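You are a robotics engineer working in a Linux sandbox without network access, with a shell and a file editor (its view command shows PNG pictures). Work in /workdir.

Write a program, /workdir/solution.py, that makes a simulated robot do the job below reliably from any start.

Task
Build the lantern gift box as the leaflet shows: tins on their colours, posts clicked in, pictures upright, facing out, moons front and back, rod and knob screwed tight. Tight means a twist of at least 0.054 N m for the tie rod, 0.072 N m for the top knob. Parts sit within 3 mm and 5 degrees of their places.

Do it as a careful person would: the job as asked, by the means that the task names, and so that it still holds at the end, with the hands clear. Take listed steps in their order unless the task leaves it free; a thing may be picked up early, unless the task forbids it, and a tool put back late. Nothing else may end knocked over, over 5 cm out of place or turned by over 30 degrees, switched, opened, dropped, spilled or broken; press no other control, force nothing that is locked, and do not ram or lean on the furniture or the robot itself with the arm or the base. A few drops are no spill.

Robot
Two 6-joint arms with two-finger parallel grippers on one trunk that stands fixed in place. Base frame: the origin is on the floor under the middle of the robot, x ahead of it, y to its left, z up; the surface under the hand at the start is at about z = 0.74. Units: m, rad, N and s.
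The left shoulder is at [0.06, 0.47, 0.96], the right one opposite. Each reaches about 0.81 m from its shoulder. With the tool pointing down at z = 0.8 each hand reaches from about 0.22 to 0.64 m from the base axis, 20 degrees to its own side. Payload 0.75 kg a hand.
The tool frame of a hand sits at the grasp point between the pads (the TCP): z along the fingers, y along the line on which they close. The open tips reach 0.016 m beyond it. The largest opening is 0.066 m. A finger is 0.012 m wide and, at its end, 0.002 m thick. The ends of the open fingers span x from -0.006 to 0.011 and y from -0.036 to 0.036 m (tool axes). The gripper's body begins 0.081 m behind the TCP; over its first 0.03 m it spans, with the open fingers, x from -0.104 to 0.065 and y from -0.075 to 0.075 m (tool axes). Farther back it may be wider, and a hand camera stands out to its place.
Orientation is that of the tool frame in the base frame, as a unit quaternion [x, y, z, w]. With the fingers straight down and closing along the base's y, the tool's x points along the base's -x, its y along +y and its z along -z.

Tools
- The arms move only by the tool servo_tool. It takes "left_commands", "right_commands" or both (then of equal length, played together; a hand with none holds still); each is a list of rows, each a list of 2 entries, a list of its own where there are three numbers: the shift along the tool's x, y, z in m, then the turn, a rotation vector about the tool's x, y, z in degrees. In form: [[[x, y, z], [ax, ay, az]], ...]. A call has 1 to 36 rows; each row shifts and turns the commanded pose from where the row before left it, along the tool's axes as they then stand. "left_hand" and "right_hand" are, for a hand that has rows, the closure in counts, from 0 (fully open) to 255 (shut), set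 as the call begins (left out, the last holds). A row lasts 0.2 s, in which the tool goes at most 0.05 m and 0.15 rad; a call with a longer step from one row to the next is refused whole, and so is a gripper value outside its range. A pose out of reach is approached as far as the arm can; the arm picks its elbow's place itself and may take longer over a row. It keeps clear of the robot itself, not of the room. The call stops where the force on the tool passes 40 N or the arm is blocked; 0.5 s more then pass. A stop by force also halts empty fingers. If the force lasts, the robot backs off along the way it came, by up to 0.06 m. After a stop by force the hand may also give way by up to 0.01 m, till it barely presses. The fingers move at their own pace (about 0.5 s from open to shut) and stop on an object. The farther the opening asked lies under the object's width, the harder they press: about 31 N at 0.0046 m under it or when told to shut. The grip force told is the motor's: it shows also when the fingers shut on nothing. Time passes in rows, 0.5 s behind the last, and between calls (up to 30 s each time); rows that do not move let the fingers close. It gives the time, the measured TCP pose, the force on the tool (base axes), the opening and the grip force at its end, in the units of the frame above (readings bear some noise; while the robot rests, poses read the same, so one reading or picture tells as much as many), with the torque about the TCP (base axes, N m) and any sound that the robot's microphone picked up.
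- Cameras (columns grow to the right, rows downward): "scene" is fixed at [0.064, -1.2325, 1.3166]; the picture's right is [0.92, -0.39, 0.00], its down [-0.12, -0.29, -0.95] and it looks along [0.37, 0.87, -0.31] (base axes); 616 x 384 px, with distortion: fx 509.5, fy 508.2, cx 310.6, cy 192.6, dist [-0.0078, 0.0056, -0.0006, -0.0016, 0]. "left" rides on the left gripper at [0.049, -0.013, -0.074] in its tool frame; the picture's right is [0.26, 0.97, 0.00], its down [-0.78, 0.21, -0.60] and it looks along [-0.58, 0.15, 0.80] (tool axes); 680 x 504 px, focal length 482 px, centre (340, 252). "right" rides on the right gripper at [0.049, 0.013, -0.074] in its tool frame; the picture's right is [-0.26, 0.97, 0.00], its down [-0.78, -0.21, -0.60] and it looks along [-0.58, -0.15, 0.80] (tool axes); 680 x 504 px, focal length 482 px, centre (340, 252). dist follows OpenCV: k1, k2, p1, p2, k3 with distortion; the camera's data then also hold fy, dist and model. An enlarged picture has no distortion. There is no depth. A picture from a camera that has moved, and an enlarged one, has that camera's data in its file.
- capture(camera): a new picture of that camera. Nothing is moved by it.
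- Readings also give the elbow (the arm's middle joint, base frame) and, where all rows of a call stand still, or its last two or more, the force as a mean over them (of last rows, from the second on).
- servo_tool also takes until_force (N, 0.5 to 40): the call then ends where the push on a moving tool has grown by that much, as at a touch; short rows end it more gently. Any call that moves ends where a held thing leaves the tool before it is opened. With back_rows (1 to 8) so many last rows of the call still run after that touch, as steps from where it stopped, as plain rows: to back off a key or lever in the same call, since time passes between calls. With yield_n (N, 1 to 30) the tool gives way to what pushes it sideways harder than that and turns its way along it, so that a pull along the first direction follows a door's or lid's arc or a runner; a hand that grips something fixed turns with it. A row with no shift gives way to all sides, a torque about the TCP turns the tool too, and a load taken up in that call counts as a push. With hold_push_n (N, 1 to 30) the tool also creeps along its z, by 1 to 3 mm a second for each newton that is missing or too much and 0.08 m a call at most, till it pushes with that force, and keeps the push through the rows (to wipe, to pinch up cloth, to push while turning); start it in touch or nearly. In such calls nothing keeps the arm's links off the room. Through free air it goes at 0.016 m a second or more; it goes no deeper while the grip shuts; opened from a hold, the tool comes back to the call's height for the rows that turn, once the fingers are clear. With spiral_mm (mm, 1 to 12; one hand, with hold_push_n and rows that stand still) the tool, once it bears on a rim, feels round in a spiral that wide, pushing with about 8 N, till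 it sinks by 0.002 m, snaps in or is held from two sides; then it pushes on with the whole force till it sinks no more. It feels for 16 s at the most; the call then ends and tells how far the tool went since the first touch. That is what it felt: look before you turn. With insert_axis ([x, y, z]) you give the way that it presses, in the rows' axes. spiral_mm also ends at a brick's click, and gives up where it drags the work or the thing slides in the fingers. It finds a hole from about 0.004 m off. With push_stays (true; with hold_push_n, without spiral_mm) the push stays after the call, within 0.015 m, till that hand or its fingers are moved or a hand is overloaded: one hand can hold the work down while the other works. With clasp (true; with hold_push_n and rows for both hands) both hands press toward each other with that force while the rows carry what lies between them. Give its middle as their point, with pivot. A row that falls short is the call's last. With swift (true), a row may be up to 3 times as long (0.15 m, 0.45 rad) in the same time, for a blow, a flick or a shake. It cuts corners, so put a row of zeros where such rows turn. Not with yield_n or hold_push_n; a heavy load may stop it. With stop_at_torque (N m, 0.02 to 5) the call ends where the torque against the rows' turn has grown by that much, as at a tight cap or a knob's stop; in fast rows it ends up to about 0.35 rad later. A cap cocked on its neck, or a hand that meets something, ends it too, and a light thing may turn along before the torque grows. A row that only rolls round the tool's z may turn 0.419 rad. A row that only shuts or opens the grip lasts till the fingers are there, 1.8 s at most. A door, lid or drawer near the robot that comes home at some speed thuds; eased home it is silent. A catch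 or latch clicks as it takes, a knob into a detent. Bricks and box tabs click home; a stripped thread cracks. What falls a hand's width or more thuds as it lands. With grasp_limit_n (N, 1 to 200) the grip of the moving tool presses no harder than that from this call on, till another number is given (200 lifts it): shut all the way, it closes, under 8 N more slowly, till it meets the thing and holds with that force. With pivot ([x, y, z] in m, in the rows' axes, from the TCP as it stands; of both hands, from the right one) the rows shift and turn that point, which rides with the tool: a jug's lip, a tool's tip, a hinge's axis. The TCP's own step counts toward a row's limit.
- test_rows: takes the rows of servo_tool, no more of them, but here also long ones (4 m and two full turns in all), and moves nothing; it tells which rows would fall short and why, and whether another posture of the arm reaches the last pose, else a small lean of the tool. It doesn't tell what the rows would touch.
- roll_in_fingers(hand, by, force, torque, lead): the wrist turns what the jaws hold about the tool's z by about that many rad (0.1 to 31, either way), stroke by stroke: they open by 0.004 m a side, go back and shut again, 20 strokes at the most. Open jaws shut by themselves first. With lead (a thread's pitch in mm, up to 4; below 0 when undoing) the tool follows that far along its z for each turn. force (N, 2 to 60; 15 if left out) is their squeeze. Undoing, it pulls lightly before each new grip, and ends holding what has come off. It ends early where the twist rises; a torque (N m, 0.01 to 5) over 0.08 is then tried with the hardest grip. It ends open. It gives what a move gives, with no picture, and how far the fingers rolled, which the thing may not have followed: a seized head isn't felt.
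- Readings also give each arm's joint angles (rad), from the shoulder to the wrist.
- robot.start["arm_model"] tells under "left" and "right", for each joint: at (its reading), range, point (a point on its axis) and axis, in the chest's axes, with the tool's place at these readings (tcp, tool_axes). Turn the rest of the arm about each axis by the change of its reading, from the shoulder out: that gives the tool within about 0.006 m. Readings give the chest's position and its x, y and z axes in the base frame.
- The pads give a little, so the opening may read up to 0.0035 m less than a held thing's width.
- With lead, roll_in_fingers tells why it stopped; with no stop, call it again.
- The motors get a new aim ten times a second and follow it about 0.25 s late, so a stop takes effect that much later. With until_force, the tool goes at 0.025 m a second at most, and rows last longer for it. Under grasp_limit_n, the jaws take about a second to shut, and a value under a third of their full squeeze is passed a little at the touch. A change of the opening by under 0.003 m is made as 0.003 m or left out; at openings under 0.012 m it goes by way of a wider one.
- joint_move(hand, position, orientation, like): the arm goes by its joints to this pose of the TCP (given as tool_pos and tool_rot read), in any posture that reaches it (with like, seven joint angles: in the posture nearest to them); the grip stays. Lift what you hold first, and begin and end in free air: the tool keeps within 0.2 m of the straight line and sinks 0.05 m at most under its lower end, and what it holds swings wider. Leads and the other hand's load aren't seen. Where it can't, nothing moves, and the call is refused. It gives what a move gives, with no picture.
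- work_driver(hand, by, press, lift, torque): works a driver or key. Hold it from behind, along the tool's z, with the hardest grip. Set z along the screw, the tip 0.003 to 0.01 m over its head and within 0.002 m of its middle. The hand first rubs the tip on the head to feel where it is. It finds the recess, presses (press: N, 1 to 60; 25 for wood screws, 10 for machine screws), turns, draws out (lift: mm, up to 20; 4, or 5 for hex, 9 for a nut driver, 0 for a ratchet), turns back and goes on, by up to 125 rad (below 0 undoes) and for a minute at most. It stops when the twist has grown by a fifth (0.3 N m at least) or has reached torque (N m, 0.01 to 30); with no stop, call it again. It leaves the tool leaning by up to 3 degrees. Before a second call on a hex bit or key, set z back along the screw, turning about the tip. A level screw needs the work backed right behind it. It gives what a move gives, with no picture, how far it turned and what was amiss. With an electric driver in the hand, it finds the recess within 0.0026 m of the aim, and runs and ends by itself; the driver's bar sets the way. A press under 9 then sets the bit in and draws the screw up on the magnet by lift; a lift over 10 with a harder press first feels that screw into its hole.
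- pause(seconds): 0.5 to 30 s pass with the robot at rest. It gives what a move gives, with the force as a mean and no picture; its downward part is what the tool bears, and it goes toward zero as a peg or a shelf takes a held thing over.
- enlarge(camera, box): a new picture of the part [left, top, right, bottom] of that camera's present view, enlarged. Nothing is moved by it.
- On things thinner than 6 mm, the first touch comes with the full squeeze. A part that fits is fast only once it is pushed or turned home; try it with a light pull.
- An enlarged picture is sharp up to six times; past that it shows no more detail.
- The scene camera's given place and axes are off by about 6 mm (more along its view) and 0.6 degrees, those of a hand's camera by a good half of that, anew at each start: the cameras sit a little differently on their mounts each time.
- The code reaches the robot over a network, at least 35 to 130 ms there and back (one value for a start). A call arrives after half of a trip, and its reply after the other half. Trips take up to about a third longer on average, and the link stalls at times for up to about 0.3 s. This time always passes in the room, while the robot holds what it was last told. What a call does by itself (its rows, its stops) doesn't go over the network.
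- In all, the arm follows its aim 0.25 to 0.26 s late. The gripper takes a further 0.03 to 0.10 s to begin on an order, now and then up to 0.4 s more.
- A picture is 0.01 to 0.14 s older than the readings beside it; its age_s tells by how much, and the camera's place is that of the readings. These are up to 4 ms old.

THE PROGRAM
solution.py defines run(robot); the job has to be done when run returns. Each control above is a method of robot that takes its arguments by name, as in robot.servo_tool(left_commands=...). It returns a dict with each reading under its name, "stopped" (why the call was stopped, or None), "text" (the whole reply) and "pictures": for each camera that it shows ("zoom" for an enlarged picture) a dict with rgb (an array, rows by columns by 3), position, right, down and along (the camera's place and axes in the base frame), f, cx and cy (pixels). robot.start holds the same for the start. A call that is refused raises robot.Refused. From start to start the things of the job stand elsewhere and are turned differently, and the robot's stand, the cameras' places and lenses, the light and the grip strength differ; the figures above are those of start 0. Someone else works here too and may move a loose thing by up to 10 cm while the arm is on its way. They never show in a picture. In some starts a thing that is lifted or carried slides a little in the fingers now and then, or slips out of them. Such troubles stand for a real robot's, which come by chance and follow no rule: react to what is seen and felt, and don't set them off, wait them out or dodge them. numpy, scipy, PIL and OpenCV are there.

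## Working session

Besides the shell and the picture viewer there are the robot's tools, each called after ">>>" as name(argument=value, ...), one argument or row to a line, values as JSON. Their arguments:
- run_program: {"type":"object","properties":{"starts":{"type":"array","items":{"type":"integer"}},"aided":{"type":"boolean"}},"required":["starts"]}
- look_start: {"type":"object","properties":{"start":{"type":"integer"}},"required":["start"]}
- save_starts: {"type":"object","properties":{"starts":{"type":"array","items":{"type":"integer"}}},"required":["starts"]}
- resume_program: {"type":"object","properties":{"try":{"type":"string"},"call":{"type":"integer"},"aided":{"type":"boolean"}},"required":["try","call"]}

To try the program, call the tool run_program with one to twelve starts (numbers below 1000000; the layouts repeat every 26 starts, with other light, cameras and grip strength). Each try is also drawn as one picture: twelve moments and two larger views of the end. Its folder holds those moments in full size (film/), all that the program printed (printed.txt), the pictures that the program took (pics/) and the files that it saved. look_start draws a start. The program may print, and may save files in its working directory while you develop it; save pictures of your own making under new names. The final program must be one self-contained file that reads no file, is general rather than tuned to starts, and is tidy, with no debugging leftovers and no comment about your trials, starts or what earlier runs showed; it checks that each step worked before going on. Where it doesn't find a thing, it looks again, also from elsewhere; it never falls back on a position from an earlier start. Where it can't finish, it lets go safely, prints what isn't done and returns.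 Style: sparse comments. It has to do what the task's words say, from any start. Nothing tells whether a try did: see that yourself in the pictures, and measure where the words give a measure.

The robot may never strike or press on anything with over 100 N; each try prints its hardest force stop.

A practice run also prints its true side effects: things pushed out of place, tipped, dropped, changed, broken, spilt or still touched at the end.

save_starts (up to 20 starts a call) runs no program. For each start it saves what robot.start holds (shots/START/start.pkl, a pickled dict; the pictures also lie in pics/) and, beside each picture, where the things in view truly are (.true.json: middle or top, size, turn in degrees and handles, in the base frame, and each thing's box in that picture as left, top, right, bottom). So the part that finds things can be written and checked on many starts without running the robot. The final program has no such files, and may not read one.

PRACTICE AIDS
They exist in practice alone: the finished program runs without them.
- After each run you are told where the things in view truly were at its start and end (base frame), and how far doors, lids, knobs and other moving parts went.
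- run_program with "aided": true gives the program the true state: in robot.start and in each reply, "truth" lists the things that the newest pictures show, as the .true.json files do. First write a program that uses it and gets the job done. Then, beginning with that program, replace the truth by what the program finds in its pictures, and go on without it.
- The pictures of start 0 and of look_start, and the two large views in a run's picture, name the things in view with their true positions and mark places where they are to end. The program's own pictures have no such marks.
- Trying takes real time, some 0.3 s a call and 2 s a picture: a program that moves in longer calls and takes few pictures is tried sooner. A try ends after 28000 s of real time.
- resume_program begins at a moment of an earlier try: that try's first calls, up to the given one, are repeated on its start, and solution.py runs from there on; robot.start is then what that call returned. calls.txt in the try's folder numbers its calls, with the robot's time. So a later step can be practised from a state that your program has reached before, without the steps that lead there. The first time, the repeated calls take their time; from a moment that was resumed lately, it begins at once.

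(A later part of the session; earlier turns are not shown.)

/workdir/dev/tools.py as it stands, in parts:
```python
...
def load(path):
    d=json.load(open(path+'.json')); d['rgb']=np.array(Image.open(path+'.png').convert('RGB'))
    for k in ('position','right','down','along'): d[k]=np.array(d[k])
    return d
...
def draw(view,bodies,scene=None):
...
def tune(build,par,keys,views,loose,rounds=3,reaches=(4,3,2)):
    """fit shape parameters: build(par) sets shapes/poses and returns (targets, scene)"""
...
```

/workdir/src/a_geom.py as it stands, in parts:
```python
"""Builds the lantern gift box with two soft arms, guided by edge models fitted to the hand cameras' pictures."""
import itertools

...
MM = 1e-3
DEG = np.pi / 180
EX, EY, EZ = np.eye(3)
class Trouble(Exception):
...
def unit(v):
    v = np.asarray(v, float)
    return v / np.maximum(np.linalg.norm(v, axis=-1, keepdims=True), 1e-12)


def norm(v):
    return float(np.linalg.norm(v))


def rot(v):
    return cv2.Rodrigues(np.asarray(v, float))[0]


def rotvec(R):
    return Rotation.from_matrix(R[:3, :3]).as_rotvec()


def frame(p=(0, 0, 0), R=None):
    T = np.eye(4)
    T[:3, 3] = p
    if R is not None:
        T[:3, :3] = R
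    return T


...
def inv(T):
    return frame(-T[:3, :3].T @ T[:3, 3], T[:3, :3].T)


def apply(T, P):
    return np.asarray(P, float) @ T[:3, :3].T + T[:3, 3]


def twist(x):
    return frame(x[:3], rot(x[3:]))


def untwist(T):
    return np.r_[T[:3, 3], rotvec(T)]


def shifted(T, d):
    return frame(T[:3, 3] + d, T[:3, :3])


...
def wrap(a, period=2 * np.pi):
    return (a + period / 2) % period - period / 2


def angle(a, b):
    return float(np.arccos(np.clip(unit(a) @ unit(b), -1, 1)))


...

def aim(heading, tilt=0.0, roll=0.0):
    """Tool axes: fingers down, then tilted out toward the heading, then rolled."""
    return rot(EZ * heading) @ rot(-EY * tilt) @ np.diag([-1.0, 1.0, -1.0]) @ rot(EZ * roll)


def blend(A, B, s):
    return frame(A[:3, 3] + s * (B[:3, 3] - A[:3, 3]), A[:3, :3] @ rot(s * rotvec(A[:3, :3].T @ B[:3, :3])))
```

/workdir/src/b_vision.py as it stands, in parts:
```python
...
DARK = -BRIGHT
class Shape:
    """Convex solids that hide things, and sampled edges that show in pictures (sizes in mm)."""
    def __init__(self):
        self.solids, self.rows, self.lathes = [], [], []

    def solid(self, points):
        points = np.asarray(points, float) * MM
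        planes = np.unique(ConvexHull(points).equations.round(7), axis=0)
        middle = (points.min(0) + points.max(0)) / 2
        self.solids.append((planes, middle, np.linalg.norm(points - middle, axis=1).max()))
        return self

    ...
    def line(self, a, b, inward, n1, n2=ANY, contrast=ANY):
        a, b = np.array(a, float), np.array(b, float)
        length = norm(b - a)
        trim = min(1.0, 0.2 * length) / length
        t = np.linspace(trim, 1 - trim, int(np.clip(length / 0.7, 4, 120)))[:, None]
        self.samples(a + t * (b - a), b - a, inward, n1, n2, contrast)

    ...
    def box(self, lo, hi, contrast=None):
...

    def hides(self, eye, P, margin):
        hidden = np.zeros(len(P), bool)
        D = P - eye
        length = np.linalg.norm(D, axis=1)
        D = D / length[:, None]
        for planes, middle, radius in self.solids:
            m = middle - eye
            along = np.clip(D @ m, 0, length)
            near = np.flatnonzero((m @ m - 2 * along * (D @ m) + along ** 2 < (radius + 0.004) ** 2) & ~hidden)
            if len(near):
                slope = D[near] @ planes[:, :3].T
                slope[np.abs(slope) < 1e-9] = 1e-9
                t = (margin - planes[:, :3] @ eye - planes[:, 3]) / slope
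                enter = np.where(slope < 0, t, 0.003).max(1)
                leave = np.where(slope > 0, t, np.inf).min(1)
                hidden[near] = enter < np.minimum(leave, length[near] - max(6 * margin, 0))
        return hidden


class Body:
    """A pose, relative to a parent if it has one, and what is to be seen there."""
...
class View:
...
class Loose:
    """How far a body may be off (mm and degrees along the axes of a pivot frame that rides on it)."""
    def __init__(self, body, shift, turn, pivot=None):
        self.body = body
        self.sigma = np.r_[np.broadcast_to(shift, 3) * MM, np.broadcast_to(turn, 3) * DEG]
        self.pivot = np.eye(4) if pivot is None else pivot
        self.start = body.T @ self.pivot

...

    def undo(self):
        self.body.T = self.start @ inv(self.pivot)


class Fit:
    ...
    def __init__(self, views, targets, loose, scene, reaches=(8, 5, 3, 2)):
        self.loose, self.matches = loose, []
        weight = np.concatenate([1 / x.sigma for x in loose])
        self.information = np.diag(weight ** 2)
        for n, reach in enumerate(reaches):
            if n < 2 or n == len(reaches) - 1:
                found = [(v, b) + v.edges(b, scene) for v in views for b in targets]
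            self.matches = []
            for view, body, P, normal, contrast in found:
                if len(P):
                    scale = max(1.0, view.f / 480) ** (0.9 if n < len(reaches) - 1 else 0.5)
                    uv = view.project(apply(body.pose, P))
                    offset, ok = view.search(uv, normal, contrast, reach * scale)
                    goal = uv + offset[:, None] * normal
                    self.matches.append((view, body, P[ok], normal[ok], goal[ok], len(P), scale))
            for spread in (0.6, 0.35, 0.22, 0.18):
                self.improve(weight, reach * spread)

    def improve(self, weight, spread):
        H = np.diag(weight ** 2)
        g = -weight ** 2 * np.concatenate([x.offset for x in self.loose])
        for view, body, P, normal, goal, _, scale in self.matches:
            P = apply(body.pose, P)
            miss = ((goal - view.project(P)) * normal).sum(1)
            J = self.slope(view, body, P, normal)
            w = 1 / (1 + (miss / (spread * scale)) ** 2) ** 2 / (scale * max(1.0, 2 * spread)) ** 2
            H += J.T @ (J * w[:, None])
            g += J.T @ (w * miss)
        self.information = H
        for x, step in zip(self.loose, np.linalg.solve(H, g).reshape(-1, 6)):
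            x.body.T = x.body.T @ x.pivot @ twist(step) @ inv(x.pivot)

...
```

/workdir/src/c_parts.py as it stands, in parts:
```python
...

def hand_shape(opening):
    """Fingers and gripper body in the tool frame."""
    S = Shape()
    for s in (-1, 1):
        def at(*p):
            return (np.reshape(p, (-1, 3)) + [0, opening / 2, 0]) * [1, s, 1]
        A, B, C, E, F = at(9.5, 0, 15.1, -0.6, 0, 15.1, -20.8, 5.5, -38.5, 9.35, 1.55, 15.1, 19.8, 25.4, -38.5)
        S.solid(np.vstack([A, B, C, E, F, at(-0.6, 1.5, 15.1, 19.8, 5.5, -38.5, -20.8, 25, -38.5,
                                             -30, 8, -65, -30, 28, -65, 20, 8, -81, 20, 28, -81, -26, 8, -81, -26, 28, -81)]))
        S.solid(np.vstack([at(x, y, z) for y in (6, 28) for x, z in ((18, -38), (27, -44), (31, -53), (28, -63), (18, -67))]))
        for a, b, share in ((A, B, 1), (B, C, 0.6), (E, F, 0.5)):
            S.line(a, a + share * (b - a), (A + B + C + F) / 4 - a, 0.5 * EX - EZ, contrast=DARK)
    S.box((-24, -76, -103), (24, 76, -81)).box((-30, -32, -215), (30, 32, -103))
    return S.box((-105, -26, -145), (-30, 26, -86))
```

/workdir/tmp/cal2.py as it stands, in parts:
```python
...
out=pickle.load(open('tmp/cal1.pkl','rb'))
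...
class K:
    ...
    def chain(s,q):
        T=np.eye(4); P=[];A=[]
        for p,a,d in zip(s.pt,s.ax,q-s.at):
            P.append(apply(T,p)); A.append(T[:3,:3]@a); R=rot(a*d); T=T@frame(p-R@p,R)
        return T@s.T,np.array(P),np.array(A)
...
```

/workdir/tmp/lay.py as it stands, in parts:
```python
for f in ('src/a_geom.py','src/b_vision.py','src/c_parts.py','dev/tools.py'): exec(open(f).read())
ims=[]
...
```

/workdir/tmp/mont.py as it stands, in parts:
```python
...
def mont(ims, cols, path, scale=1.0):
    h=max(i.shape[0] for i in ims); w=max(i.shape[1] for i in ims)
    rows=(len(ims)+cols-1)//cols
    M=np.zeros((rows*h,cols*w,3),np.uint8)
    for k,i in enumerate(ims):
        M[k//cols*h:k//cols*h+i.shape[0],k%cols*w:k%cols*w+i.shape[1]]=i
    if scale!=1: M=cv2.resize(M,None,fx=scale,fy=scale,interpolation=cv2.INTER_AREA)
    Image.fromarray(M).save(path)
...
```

View /workdir/tmp/m.png

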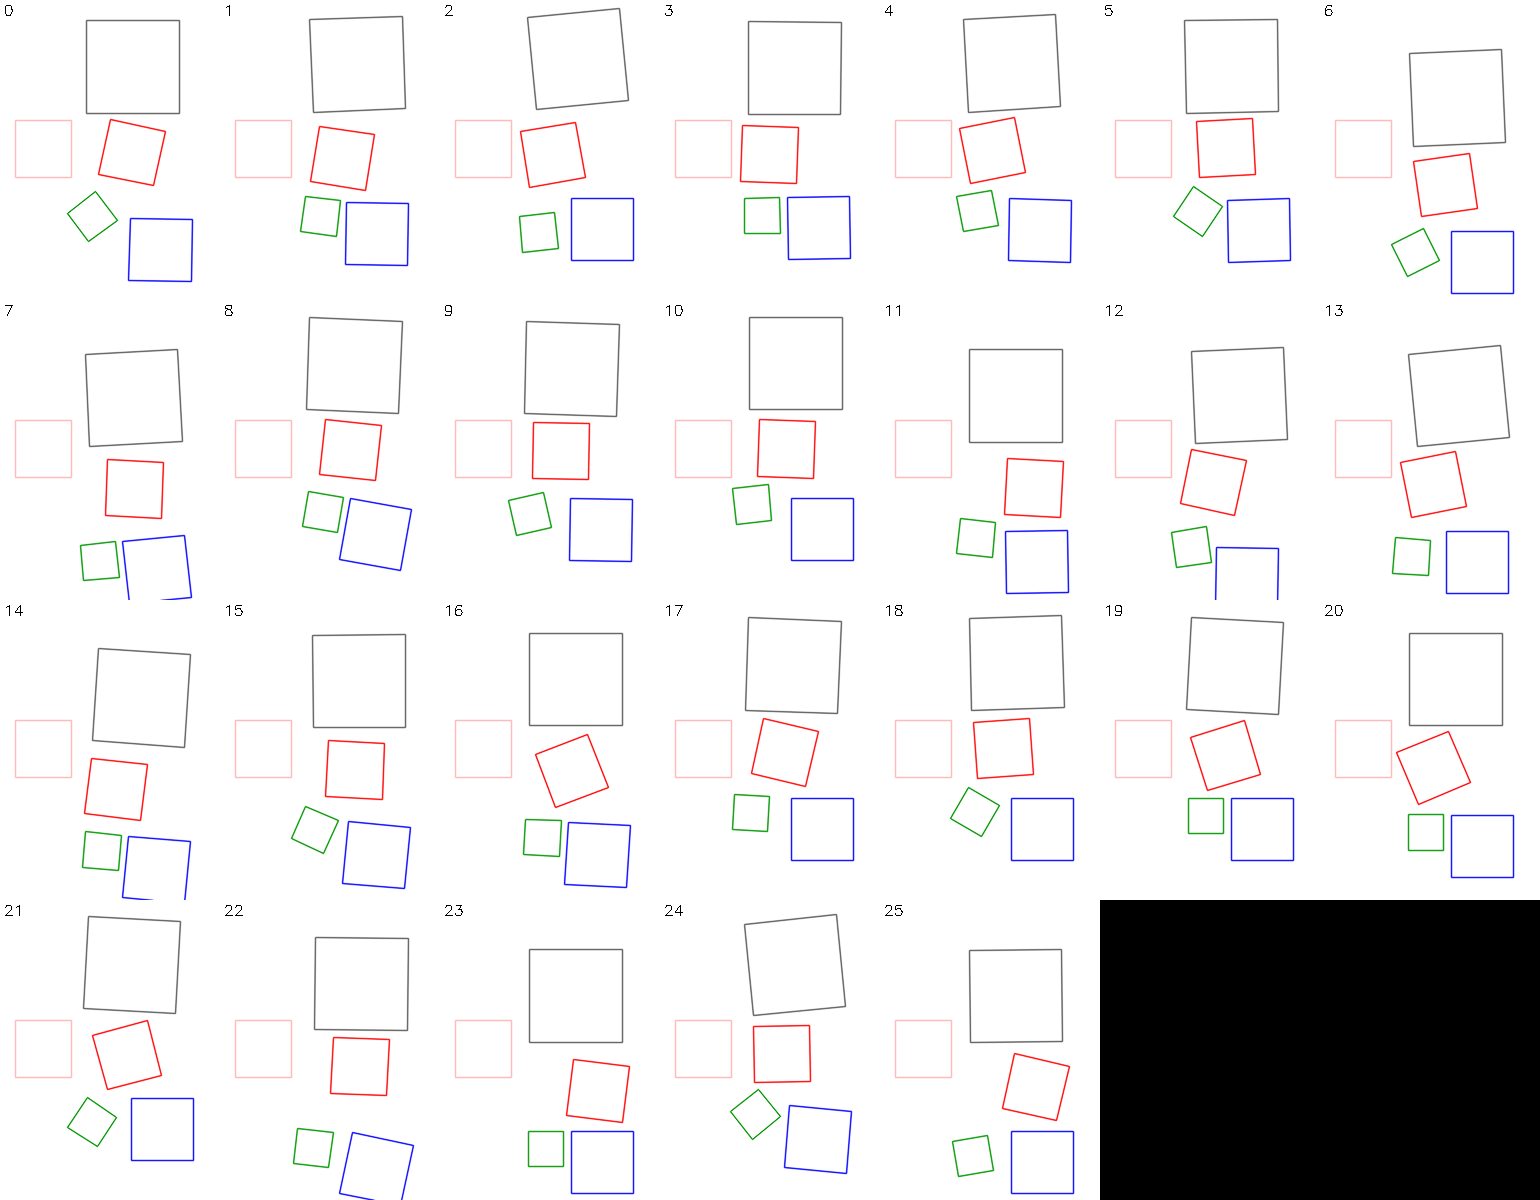

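```bash
cd /workdir && cat > tmp/cal4.py <<'EOF'
__name__='x'; exec(open('tmp/cal2.py').read())
M=pickle.load(open('tmp/mount.pkl','rb'))
corr={(0,'left'):[-1.04,.18,-.13,.22,-.16,0],(0,'right'):[-1.42,-.5,1.17,-.33,-.15,0],(3,'left'):[-1.66,.21,-.08,.28,-.15,0],(3,'right'):[-1.18,-.69,.67,-.2,-.21,0],
(6,'left'):[-.87,.54,-.98,.11,-.14,0],(6,'right'):[-1.43,.02,.42,-.24,-.18,0],(9,'left'):[-1.88,-.11,.04,.19,-.2,0],(9,'right'):[-.77,.12,.11,-.31,-.2,0]}
hand=Body('h'); V=[]; cams=[]
for (s,side),(rows,m,C) in out.items():
    st,log=pickle.load(open(f'runs/009_start{s}/cal.pkl','rb')); L=[l for l in log if l[0]==side]
    cam=Body('c',T=twist(np.array(corr[s,side])*U)@C); cams.append(cam)
    print(s,side,untwist(inv(M[side])@cam.T)/U)
    V+=[View(l[2],cam) for l in L[1:12:4]]
def build(p):
    S=Shape()
    for s in (-1,1):
        def at(*q): return (np.reshape(q,(-1,3))+[0,33,0])*[1,s,1]
        A,B,C,E,F=at(p['ax'],p['ay'],p['z'],p['bx'],p['ay'],p['z'],p['cx'],p['cy'],-38.5,p['ex'],p['ey'],p['z'],p['fx'],p['fy'],-38.5)
        S.solid(np.vstack([A,B,C,E,F,at(p['bx'],1.5,p['z'],p['fx'],5.5,-38.5,p['cx'],25,-38.5)]))
        for a,b,t in ((A,B,1),(B,C,.6),(E,F,.5)): S.line(a,a+t*(b-a),(A+B+C+F)/4-a,.5*EX-EZ,contrast=DARK)
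    hand.shape=S; return [hand],[]
par=dict(ax=8.2,ay=0,z=15.3,bx=-1.9,cx=-22,cy=5.5,ex=8.05,ey=1.55,fx=18.6,fy=25.4)
lo=lambda:[Loose(c,.3,.06) for c in cams]
par=tune(build,par,['ay','z','bx','cx','cy','ey','fy'],V,lo,3,(6,4,3))
par=tune(build,par,['ay','z','bx','cx','cy','ey','fy'],V,lo,3,(3,2))
mont([draw(v,[hand]) for v in V[:4:3]],2,'tmp/m.png',1)
EOF
time python tmp/cal4.py
```

```text
0 left [ 0.884  3.427  4.277 -0.192 -0.279 -0.297]
0 right [0.444 2.36  0.07  0.038 0.142 0.077]
3 left [-2.331 -2.612 -7.164  0.174  0.281 -0.37 ]
3 right [-0.115 -1.559  8.436 -0.127 -0.133  0.169]
6 left [ 1.718  4.725 -0.794  0.153  0.229  0.138]
6 right [ 0.223  3.413  2.488  0.436 -0.587 -0.33 ]
9 left [-2.139  1.217 -0.097  0.344  0.432 -0.193]
9 right [-4.358  2.047 -2.847  0.148  0.162  0.272]
ay=-0.31(0.11) z=14.39(0.31) bx=-1.63(0.10) cx=-20.91(0.21) cy=5.02(0.14) ey=2.18(0.21) fy=25.07(0.35) (3911, 0.9707123355671382)
ay=-0.41(0.11) z=14.08(0.31) bx=-1.52(0.10) cx=-20.85(0.21) cy=4.97(0.14) ey=2.35(0.21) fy=24.91(0.35) (3870, 0.9706546275395034)
real	0m3.269s
user	0m2.649s
sys	0m0.615s
```

```bash
cd /workdir && python - <<'EOF'
import re
s=open('src/c_parts.py').read()
i=s.index('def hand_shape')
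s=s[:i]+'''@functools.lru_cache(None)
def hand_shape(opening):
    """Fingers and gripper body in the tool frame."""
    S = Shape()
    for s in (-1, 1):
        def at(*p):
            return (np.reshape(p, (-1, 3)) + [0, opening / 2, 0]) * [1, s, 1]
        A, B, C, E, F = at(8.2, -0.4, 14.1, -1.5, -0.4, 14.1, -20.85, 5, -38.5, 8.05, 2.35, 14.1, 18.6, 24.9, -38.5)
        S.solid(np.vstack([A, B, C, E, F, at(-1.5, 2.3, 14.1, 18.6, 5, -38.5, -20.8, 25, -38.5,
                                             -30, 8, -65, -30, 28, -65, 19, 8, -81, 19, 28, -81, -26, 8, -81, -26, 28, -81)]))
        S.solid(np.vstack([at(x, y, z) for y in (6, 28) for x, z in ((17, -38), (26, -44), (30, -53), (27, -63), (17, -67))]))
        for a, b, share in ((A, B, 1), (B, C, 0.6), (E, F, 0.5)):
            S.line(a, a + share * (b - a), (A + B + C + F) / 4 - a, 0.5 * EX - EZ, contrast=DARK)
    S.box((-24, -76, -103), (24, 76, -81)).box((-30, -32, -215), (40, 32, -103))
    return S.box((-105, -26, -145), (-30, 26, -86))


def camera_shape():
    return Shape().box((-24, -24, -32), (24, 24, -1))


def link_shape():
    return Shape().box((-35, -35, -25), (35, 35, 330))


def room_shape():
    """The robot's stand, and the leaflet with the wall behind it."""
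    return Shape().box((-300, -800, 600), (170, 800, 800)).box((750, -800, 600), (1000, 800, 1300))
'''
open('src/c_parts.py','w').write(s)
s=open('src/a_geom.py').read()
s=s.replace('import itertools','import functools\nimport itertools')
s=s.replace('''def aim(''','''def turn_about(axis, a, b):
    """The angle about an axis that takes a toward b."""
    return float(np.arctan2(axis @ np.cross(a, b), a @ b - (axis @ a) * (axis @ b)))


def adjoint(T):
    """Carries twists given in the frame T over to the frame that T is given in."""
    R = T[:3, :3]
    return np.block([[R, np.cross(T[:3, 3], R.T).T], [np.zeros((3, 3)), R]])


def spread(shift, turn):
    return np.r_[np.broadcast_to(shift, 3) * MM, np.broadcast_to(turn, 3) * DEG]


def aim(''')
open('src/a_geom.py','w').write(s)
s=open('src/b_vision.py').read()
s=s.replace('self.sigma = np.r_[np.broadcast_to(shift, 3) * MM, np.broadcast_to(turn, 3) * DEG]','self.sigma = spread(shift, turn)')
s=s.replace('for spread in (0.6, 0.35, 0.22, 0.18):\n                self.improve(weight, reach * spread)','for share in (0.6, 0.35, 0.22, 0.18):\n                self.improve(weight, reach * share)')
s=s.replace('def improve(self, weight, spread):','def improve(self, weight, slack):').replace('(miss / (spread * scale))','(miss / (slack * scale))').replace('max(1.0, 2 * spread)','max(1.0, 2 * slack)')
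s=s.replace('self.solids, self.rows, self.lathes = [], [], []','self.solids, self.hulls, self.rows, self.lathes = [], [], [], []')
s=s.replace('''        planes = np.unique(ConvexHull(points).equations.round(7), axis=0)
''','''        hull = ConvexHull(points)
        self.hulls.append(hull)
        planes = np.unique(hull.equations.round(7), axis=0)
''')
s=s.replace('''    def hides(self''','''    @functools.cached_property
    def skin(self):
        """Points all over the surface, some 8 mm apart."""
        points = []
        for hull in self.hulls:
            for a, b, c in hull.points[hull.simplices]:
                n = int(max(norm(a - b), norm(b - c), norm(c - a)) / 0.005) + 2
                u, v = (x.ravel() / (n - 1) for x in np.indices((n, n)))
                points.append((a + u[:, None] * (b - a) + v[:, None] * (c - a))[u + v < 1.001])
        points = np.vstack(points)
        thinned = points[np.unique(points // 0.008, axis=0, return_index=True)[1]]
        return np.vstack([thinned] + [hull.points[hull.vertices] for hull in self.hulls])

    def gap(self, P, limit):
        """A lower bound for the distance of the points from the solids, up to a limit."""
        for planes, middle, radius in self.solids:
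            near = P[((P - middle) ** 2).sum(1) < (radius + max(limit, 0)) ** 2]
            if len(near):
                limit = min(limit, (near @ planes[:, :3].T + planes[:, 3]).max(1).min())
        return limit

    def hides(self''')
s=s.replace('''    def undo(self):
        for x in self.loose:''','''    def covariance(self, body):
        i = 6 * [x.body for x in self.loose].index(body)
        return np.linalg.inv(self.information)[i:i + 6, i:i + 6]

    def undo(self):
        for x in self.loose:''')
open('src/b_vision.py','w').write(s)
EOF
cat > src/d_arm.py <<'EOF'
# ---------------------------------------------------------------- arms

JOINTS = [0, 1, 3, 4, 5, 6]
FRICTION = np.array([6, 13, 5, 2, 2, 4]) * 1e-3  # how far each joint trails its command (rad)
STILL = [[0.0, 0.0, 0.0], [0.0, 0.0, 0.0]]


class Chain:
    """Kinematics of one arm, with the elbow up and the wrist bent down."""

    def __init__(self, start, side):
        model = start["arm_model"][side]
        chest = frame(start["chest position"], np.array(start["chest axes"]).T)
        self.home, self.limits = np.array(model["at"])[JOINTS], np.array(model["range"])[JOINTS]
        self.points = apply(chest, np.array(model["point"])[JOINTS])
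        self.axes = unit(np.array(model["axis"])[JOINTS] @ chest[:3, :3].T)
        self.tool = chest @ frame(model["tcp"], Rotation.from_matrix(np.array(model["tool_axes"]).T).as_matrix())
        self.shoulder, self.elbow, self.wrist = self.points[[1, 2, 4]]
        self.back = apply(inv(self.tool), self.wrist)
        self.lengths = norm(self.elbow - self.shoulder), norm(self.wrist - self.elbow)

    def walk(self, q):
        """The tool's pose and each joint's point and axis."""
        R, t, points, axes = np.eye(3), np.zeros(3), [], []
        for p, a, d in zip(self.points, self.axes, q - self.home):
            points.append(R @ p + t)
            axes.append(R @ a)
            R = R @ rot(a * d)
            t = points[-1] - R @ p
        return frame(t, R) @ self.tool, np.array(points), np.array(axes)

    def pose(self, q):
        return self.walk(q)[0]

    def jacobian(self, q, at):
        _, points, axes = self.walk(q)
        return np.c_[np.cross(axes, at - points), axes].T

    def stretch(self, T):
        return norm(apply(T, self.back) - self.shoulder) / sum(self.lengths)

    def solve(self, T, roll=0.0, most=0.985):
        """The joint angles for a tool pose, with the last one near roll; None if out of reach."""
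        if self.stretch(T) > most:
            return None
        a, (l1, l2), d = self.axes, self.lengths, np.zeros(6)
        now, goal = self.wrist - self.shoulder, apply(T, self.back) - self.shoulder
        bend = [np.arccos(np.clip((v @ v - l1 ** 2 - l2 ** 2) / (2 * l1 * l2), -1, 1)) for v in (now, goal)]
        d[0], d[2] = turn_about(a[0], now, goal), bend[1] - bend[0]
        bent = self.elbow - self.shoulder + rot(a[2] * d[2]) @ (self.wrist - self.elbow)
        d[1] = turn_about(a[1], bent, rot(-a[0] * d[0]) @ goal)
        rest = (rot(a[0] * d[0]) @ rot(a[1] * (d[1] + d[2]))).T @ T[:3, :3] @ self.tool[:3, :3].T
        d[4] = angle(a[3], rest @ a[5]) - angle(a[3], a[5])
        d[3] = turn_about(a[3], rot(a[4] * d[4]) @ a[5], rest @ a[5])
        d[5] = turn_about(a[5], a[4], rot(-a[4] * d[4]) @ rot(-a[3] * d[3]) @ rest @ a[4])
        q = self.home + d
        q[5] = roll + wrap(q[5] - roll)
        fits = (q > self.limits[:, 0] + 0.1).all() and (q < self.limits[:, 1] - 0.1).all()
        return q if fits and q[4] > 0.2 and abs(q[3]) < 2.0 else None


def pose_of(picture):
    axes = np.c_[picture["right"], picture["down"], picture["along"]]
    return frame(picture["position"], Rotation.from_matrix(axes).as_matrix())


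class Arm:
    """An arm as it truly stands: its readings, put right by the joint offsets that the pictures show."""

    def __init__(self, robot, side):
        self.robot, self.side, self.chain = robot, side, Chain(robot.start, side)
        self.offsets, self.load, self.counts = np.zeros(6), None, 0
        self.hand = Body(side + " hand")
        self.links = [Body(side + " link", link_shape()) for _ in range(2)]
        self.read(robot.start)
        self.command = self.reading.copy()
        self.mount = inv(self.chain.pose(self.reading)) @ pose_of(robot.start["pictures"][side])
        self.camera = Body(side + " camera", camera_shape(), self.mount.copy(), self.hand)
        self.bodies = [self.hand, self.camera] + self.links

    def read(self, reply):
        def get(name):
            return np.array(reply[f"{self.side}_{name}"], float)
        told = frame(get("tool_pos"), Rotation.from_quat(get("tool_rot")).as_matrix())
        q = get("joint angles")[JOINTS]
        T, sigma = self.chain.pose(q), spread(0.25, 0.08)
        J = self.chain.jacobian(q, T[:3, 3]) / sigma[:, None]
        miss = np.r_[told[:3, 3] - T[:3, 3], rotvec(told @ inv(T))] / sigma
        self.reading = q + np.linalg.solve(J.T @ J + np.eye(6) / 0.0006 ** 2, J.T @ miss)
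        self.force = get("mean force" if self.side + "_mean force" in reply else "wrist_force")
        self.opening, self.reply = float(get("opening")), reply
        self.hand.shape = hand_shape(round(self.opening / MM))
        self.update()

    def update(self):
        self.q = self.reading + self.offsets
        self.hand.T, points, axes = self.chain.walk(self.q)
        for link, T in zip(self.links, self.link_poses(points, axes)):
            link.T = T

    @staticmethod
    def link_poses(points, axes):
        along = unit([points[2] - points[1], points[4] - points[2]])
        return [frame(p, np.c_[np.cross(axes[1], z), axes[1], z]) for p, z in zip(points[1:3], along)]

    @property
    def pose(self):
        return self.hand.T

    def solve(self, T, near=None, most=0.995):
        q = self.chain.solve(T, (self.q if near is None else near)[5], most)
        if q is None:
            raise Trouble(f"the {self.side} arm can't reach there")
        return q

    def call(self, tool, **arguments):
        reply = getattr(self.robot, tool)(**arguments)
        self.read(reply)
        trace(self, tool, arguments, reply)  #dbg
        return reply

    def play(self, commands, still=1, pace=1.0, **options):
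        """Sends the joint commands as rows; returns why it stopped early, if it did."""
        rows, T, sent = [], self.chain.pose(self.command), []
        for q in commands:
            goal = self.chain.pose(q)
            step = untwist(inv(T) @ goal)
            n = int(max(norm(step[:3]) / 0.045, norm(step[3:]) / 0.14) / pace) + 1
            poses = [blend(T, goal, k / n) for k in range(n + 1)]
            for a, b in zip(poses, poses[1:]):
                step = untwist(inv(a) @ b)
                rows.append([step[:3].tolist(), (step[3:] / DEG).tolist()])
            T = goal
        rows += [STILL] * still
        for i in range(0, len(rows), 36):
            reply = self.call("servo_tool", **{self.side + "_commands": rows[i:i + 36]}, **options)
            if reply["stopped"]:
                self.command = self.reading.copy()
                return reply["stopped"]
        if len(commands):
            self.command = commands[-1]
        return None

    def lead(self, path, lag=None):
        """Commands that run ahead of a joint path by what friction makes each joint trail."""
        last, commands = self.q.copy(), []
        lag = self.command - self.reading
        for q in path:
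            moved = np.abs(q - last) > 0.0008
            lag = np.where(moved, np.sign(q - last) * FRICTION, lag)
            last = np.where(moved, q, last)
            commands.append(last - self.offsets + lag)
        return commands

    def line(self, T, step=0.02):
        """The joint path that takes the tool straight to a pose."""
        change = untwist(inv(self.pose) @ T)
        n = int(max(norm(change[:3]) / step, norm(change[3:]) / (step * 5))) + 1
        path = [self.q]
        for k in range(n):
            path.append(self.solve(blend(self.pose, T, (k + 1) / n), path[-1]))
        return path[1:]

    def move(self, T, step=0.02, **options):
        return self.play(self.lead(self.line(T, step)), **options)

    def grip(self, opening, force=None):
        self.counts = int(np.clip(255 * (1 - opening / 0.066), 0, 255))
        options = {} if force is None else {"grasp_limit_n": force}
        self.play([], still=3, **{self.side + "_hand": self.counts}, **options)

    def capture(self):
        return View(self.call("capture", camera=self.side)["pictures"][self.side], self.camera)
EOF
cat > dev/dbg.py <<'EOF'
import pickle, time, sys
np.set_printoptions(precision=2, suppress=True, linewidth=200)
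LOG=open('log.txt','w'); CALLS=[0]; TRACE=[]
def note(*a):
    print(f'[{CALLS[0]}]',*a,file=LOG); LOG.flush()
def trace(arm,tool,args,reply):
    CALLS[0]+=1
    TRACE.append((arm.side,tool,args,{k:v for k,v in reply.items() if k not in('pictures','truth')},arm.command.copy(),arm.reading.copy()))
    extra=[l for l in reply['text'].split('\n') if not l.startswith(('left_','right_','chest','time','left joints','right joints','truth'))]
    if reply['stopped'] or (extra and tool not in('capture','enlarge')): note('   ',arm.side,tool,'STOP' if reply['stopped'] else '',reply['stopped'] or '',' | '.join(extra)[:400])
EOF
cat > build.py <<'EOF'
import sys,glob,re
final='final' in sys.argv
parts=[open(f).read().rstrip('\n')+'\n' for f in sorted(glob.glob('src/*.py'))]
s='\n\n'.join(parts)
if final:
    s=''.join(l for l in s.splitlines(True) if not l.rstrip().endswith('#dbg'))
else:
    s+='\n\n'+open('dev/dbg.py').read()
    for f in sys.argv[1:]: s+='\n\n'+open(f).read()
open('solution.py','w').write(s)
compile(s,'solution.py','exec')
EOF
cat > dev/e1.py <<'EOF'
def run(robot):
    A=Arm(robot,'left'); R=Arm(robot,'right')
    def show(tag,goal=None):
        note(tag,'lag',(A.command-A.reading)*1000,'' if goal is None else ('miss',(A.pose[:3,3]-goal[:3,3])*1000),'F',A.force,'t',A.reply['time'])
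    R.move(frame((.3,-.35,1.05),aim(.3)),step=.04)
    T=frame((.28,.1,.9),aim(-1,.3))
    q=A.solve(T); note('ik err',untwist(inv(T)@A.chain.pose(q))*1000)
    A.move(T,step=.04); show('servo',T)
    def jm(T):
        q=A.solve(T); like=list(np.insert(q,2,0))
        r=A.call('joint_move',hand='left',position=T[:3,3].tolist(),orientation=Rotation.from_matrix(T[:3,:3]).as_quat().tolist(),like=like); A.command=q; show('joint_move',T)
    def centre():
        c=A.command.copy(); m=[]
        for s in (1,-1,1,-1):
            A.play([c+s*.05],still=2,pace=.4); A.play([c],still=2,pace=.2); m.append(A.command-A.reading)
        note('centre',np.mean(m,0)*1000,'band',(np.array(m[1])+m[3]-m[0]-m[2])*250)
    centre()
    jm(shifted(T,[0,0,.02])); centre(); jm(T); centre()
    A.grip(0)
    for uf in (3,8):
        A.move(shifted(T,[0,0,-.12])); show('low')
        c0=A.command.copy()
        why=A.move(shifted(T,[0,0,-.165]),step=.003,until_force=uf); show('touch z=%.4f'%A.pose[2,3]); note(A.reply['text'])
        A.play([],still=3); show('rest z=%.4f'%A.pose[2,3])
        A.move(T); show('up',T); centre(); jm(T)
    # stiffness while pressing
    A.move(shifted(T,[0,0,-.13])); 
    for k in range(14):
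        A.play([A.solve(shifted(A.chain.pose(A.command),[0,0,-.003]))],still=2); show('z=%.4f cmd %.4f'%(A.pose[2,3],A.chain.pose(A.command)[2,3]))
    A.move(T)
    rng=np.random.default_rng(0)
    for k in range(10):
        G=frame((.28+rng.uniform(-.07,.07),rng.uniform(-.05,.1),rng.uniform(.82,1)),aim(-1+rng.uniform(-.5,.5),.35))
        A.move(G,step=.04); show('go',G)
        for j in range(4): A.move(G); show('   fine',G)
    pickle.dump(TRACE,open('trace.pkl','wb'))
EOF
python build.py dev/e1.py && python -c "
import solution as S,pickle,numpy as np,time
st=pickle.load(open('shots/0/start.pkl','rb'))
for side in ('left','right'):
    C=S.Chain(st,side); rng=np.random.default_rng(0); t=time.time()
    for i in range(5):
        q=C.home+rng.uniform(-.4,.4,6); r=C.solve(C.pose(q)); print(None if r is None else (r-q)*1000)
    print(time.time()-t)
t=time.time(); print(len(S.hand_shape(66).skin),time.time()-t)
"; rm -f log.txt
```

```text
[-0.07  0.01  0.03  0.02 -0.06 -0.05]
[ 0.02  0.02 -0.05  0.01  0.02  0.03]
[-0.1  -0.    0.02 -0.01 -0.04 -0.09]
[-0.07 -0.    0.02  0.02 -0.04 -0.05]
[ 0.12 -0.   -0.07  0.06  0.02  0.13]
0.005280971527099609
[-0.09  0.    0.03  0.04 -0.06 -0.06]
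[ 0.05 -0.   -0.06  0.03  0.04  0.07]
[-0.06  0.    0.03 -0.   -0.04 -0.05]
[-0.06  0.    0.03  0.02 -0.04 -0.04]
[ 0.06  0.   -0.07  0.04  0.04  0.09]
0.004179716110229492
1671 0.032041072845458984
```

>>> run_program(
  starts=[0],
)

```text
start 0: the program ran to its end; ended at 194 s after 121 calls; force stops 2, the hardest at 48 N; side effects: none; picture: runs/010_start0/film.png
truly, at the start (base frame, m): lantern base middle [0.548, -0.011, 0.76], turned -102.0 degrees; tea tin middle [0.447, 0.213, 0.799], turned -90.0 degrees; tea tin middle [0.447, 0.349, 0.799], turned -90.0 degrees; tea tin middle [0.447, 0.145, 0.799], turned -90.0 degrees; tea tin middle [0.447, 0.281, 0.799], turned -90.0 degrees; moon panel middle [0.602, 0.316, 0.815], turned -90.0 degrees; blossom panel middle [0.602, 0.18, 0.815], turned -90.0 degrees; moon panel middle [0.665, 0.316, 0.815], turned -90.0 degrees; blossom panel middle [0.665, 0.18, 0.815], turned -90.0 degrees; large roof middle [0.635, -0.305, 0.775], turned -91.0 degrees; small roof middle [0.428, -0.205, 0.766], turned 127.0 degrees; corner post middle [0.522, 0.3, 0.825], turned -90.0 degrees; corner post middle [0.522, 0.248, 0.825], turned -90.0 degrees; corner post middle [0.522, 0.196, 0.825], turned -90.0 degrees; corner post middle [0.522, 0.144, 0.825], turned -90.0 degrees; tie rod middle [0.522, 0.352, 0.852], turned -90.0 degrees
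truly, at the end (base frame, m): lantern base middle [0.548, -0.011, 0.76], turned -102.0 degrees; tea tin middle [0.447, 0.213, 0.799], turned -90.0 degrees; tea tin middle [0.447, 0.349, 0.799], turned -90.0 degrees; tea tin middle [0.447, 0.145, 0.799], turned -90.0 degrees; tea tin middle [0.447, 0.281, 0.799], turned -90.0 degrees; moon panel middle [0.602, 0.316, 0.815], turned -90.0 degrees; blossom panel middle [0.602, 0.18, 0.815], turned -90.0 degrees; moon panel middle [0.665, 0.316, 0.815], turned -90.0 degrees; blossom panel middle [0.665, 0.18, 0.815], turned -90.0 degrees; large roof middle [0.635, -0.305, 0.775], turned -91.0 degrees; small roof middle [0.428, -0.205, 0.766], turned 127.0 degrees; corner post middle [0.522, 0.3, 0.825], turned -90.0 degrees; corner post middle [0.522, 0.248, 0.825], turned -90.0 degrees; corner post middle [0.522, 0.196, 0.825], turned -90.0 degrees; corner post middle [0.522, 0.144, 0.825], turned -90.0 degrees; tie rod middle [0.522, 0.352, 0.852], turned -90.0 degrees
```

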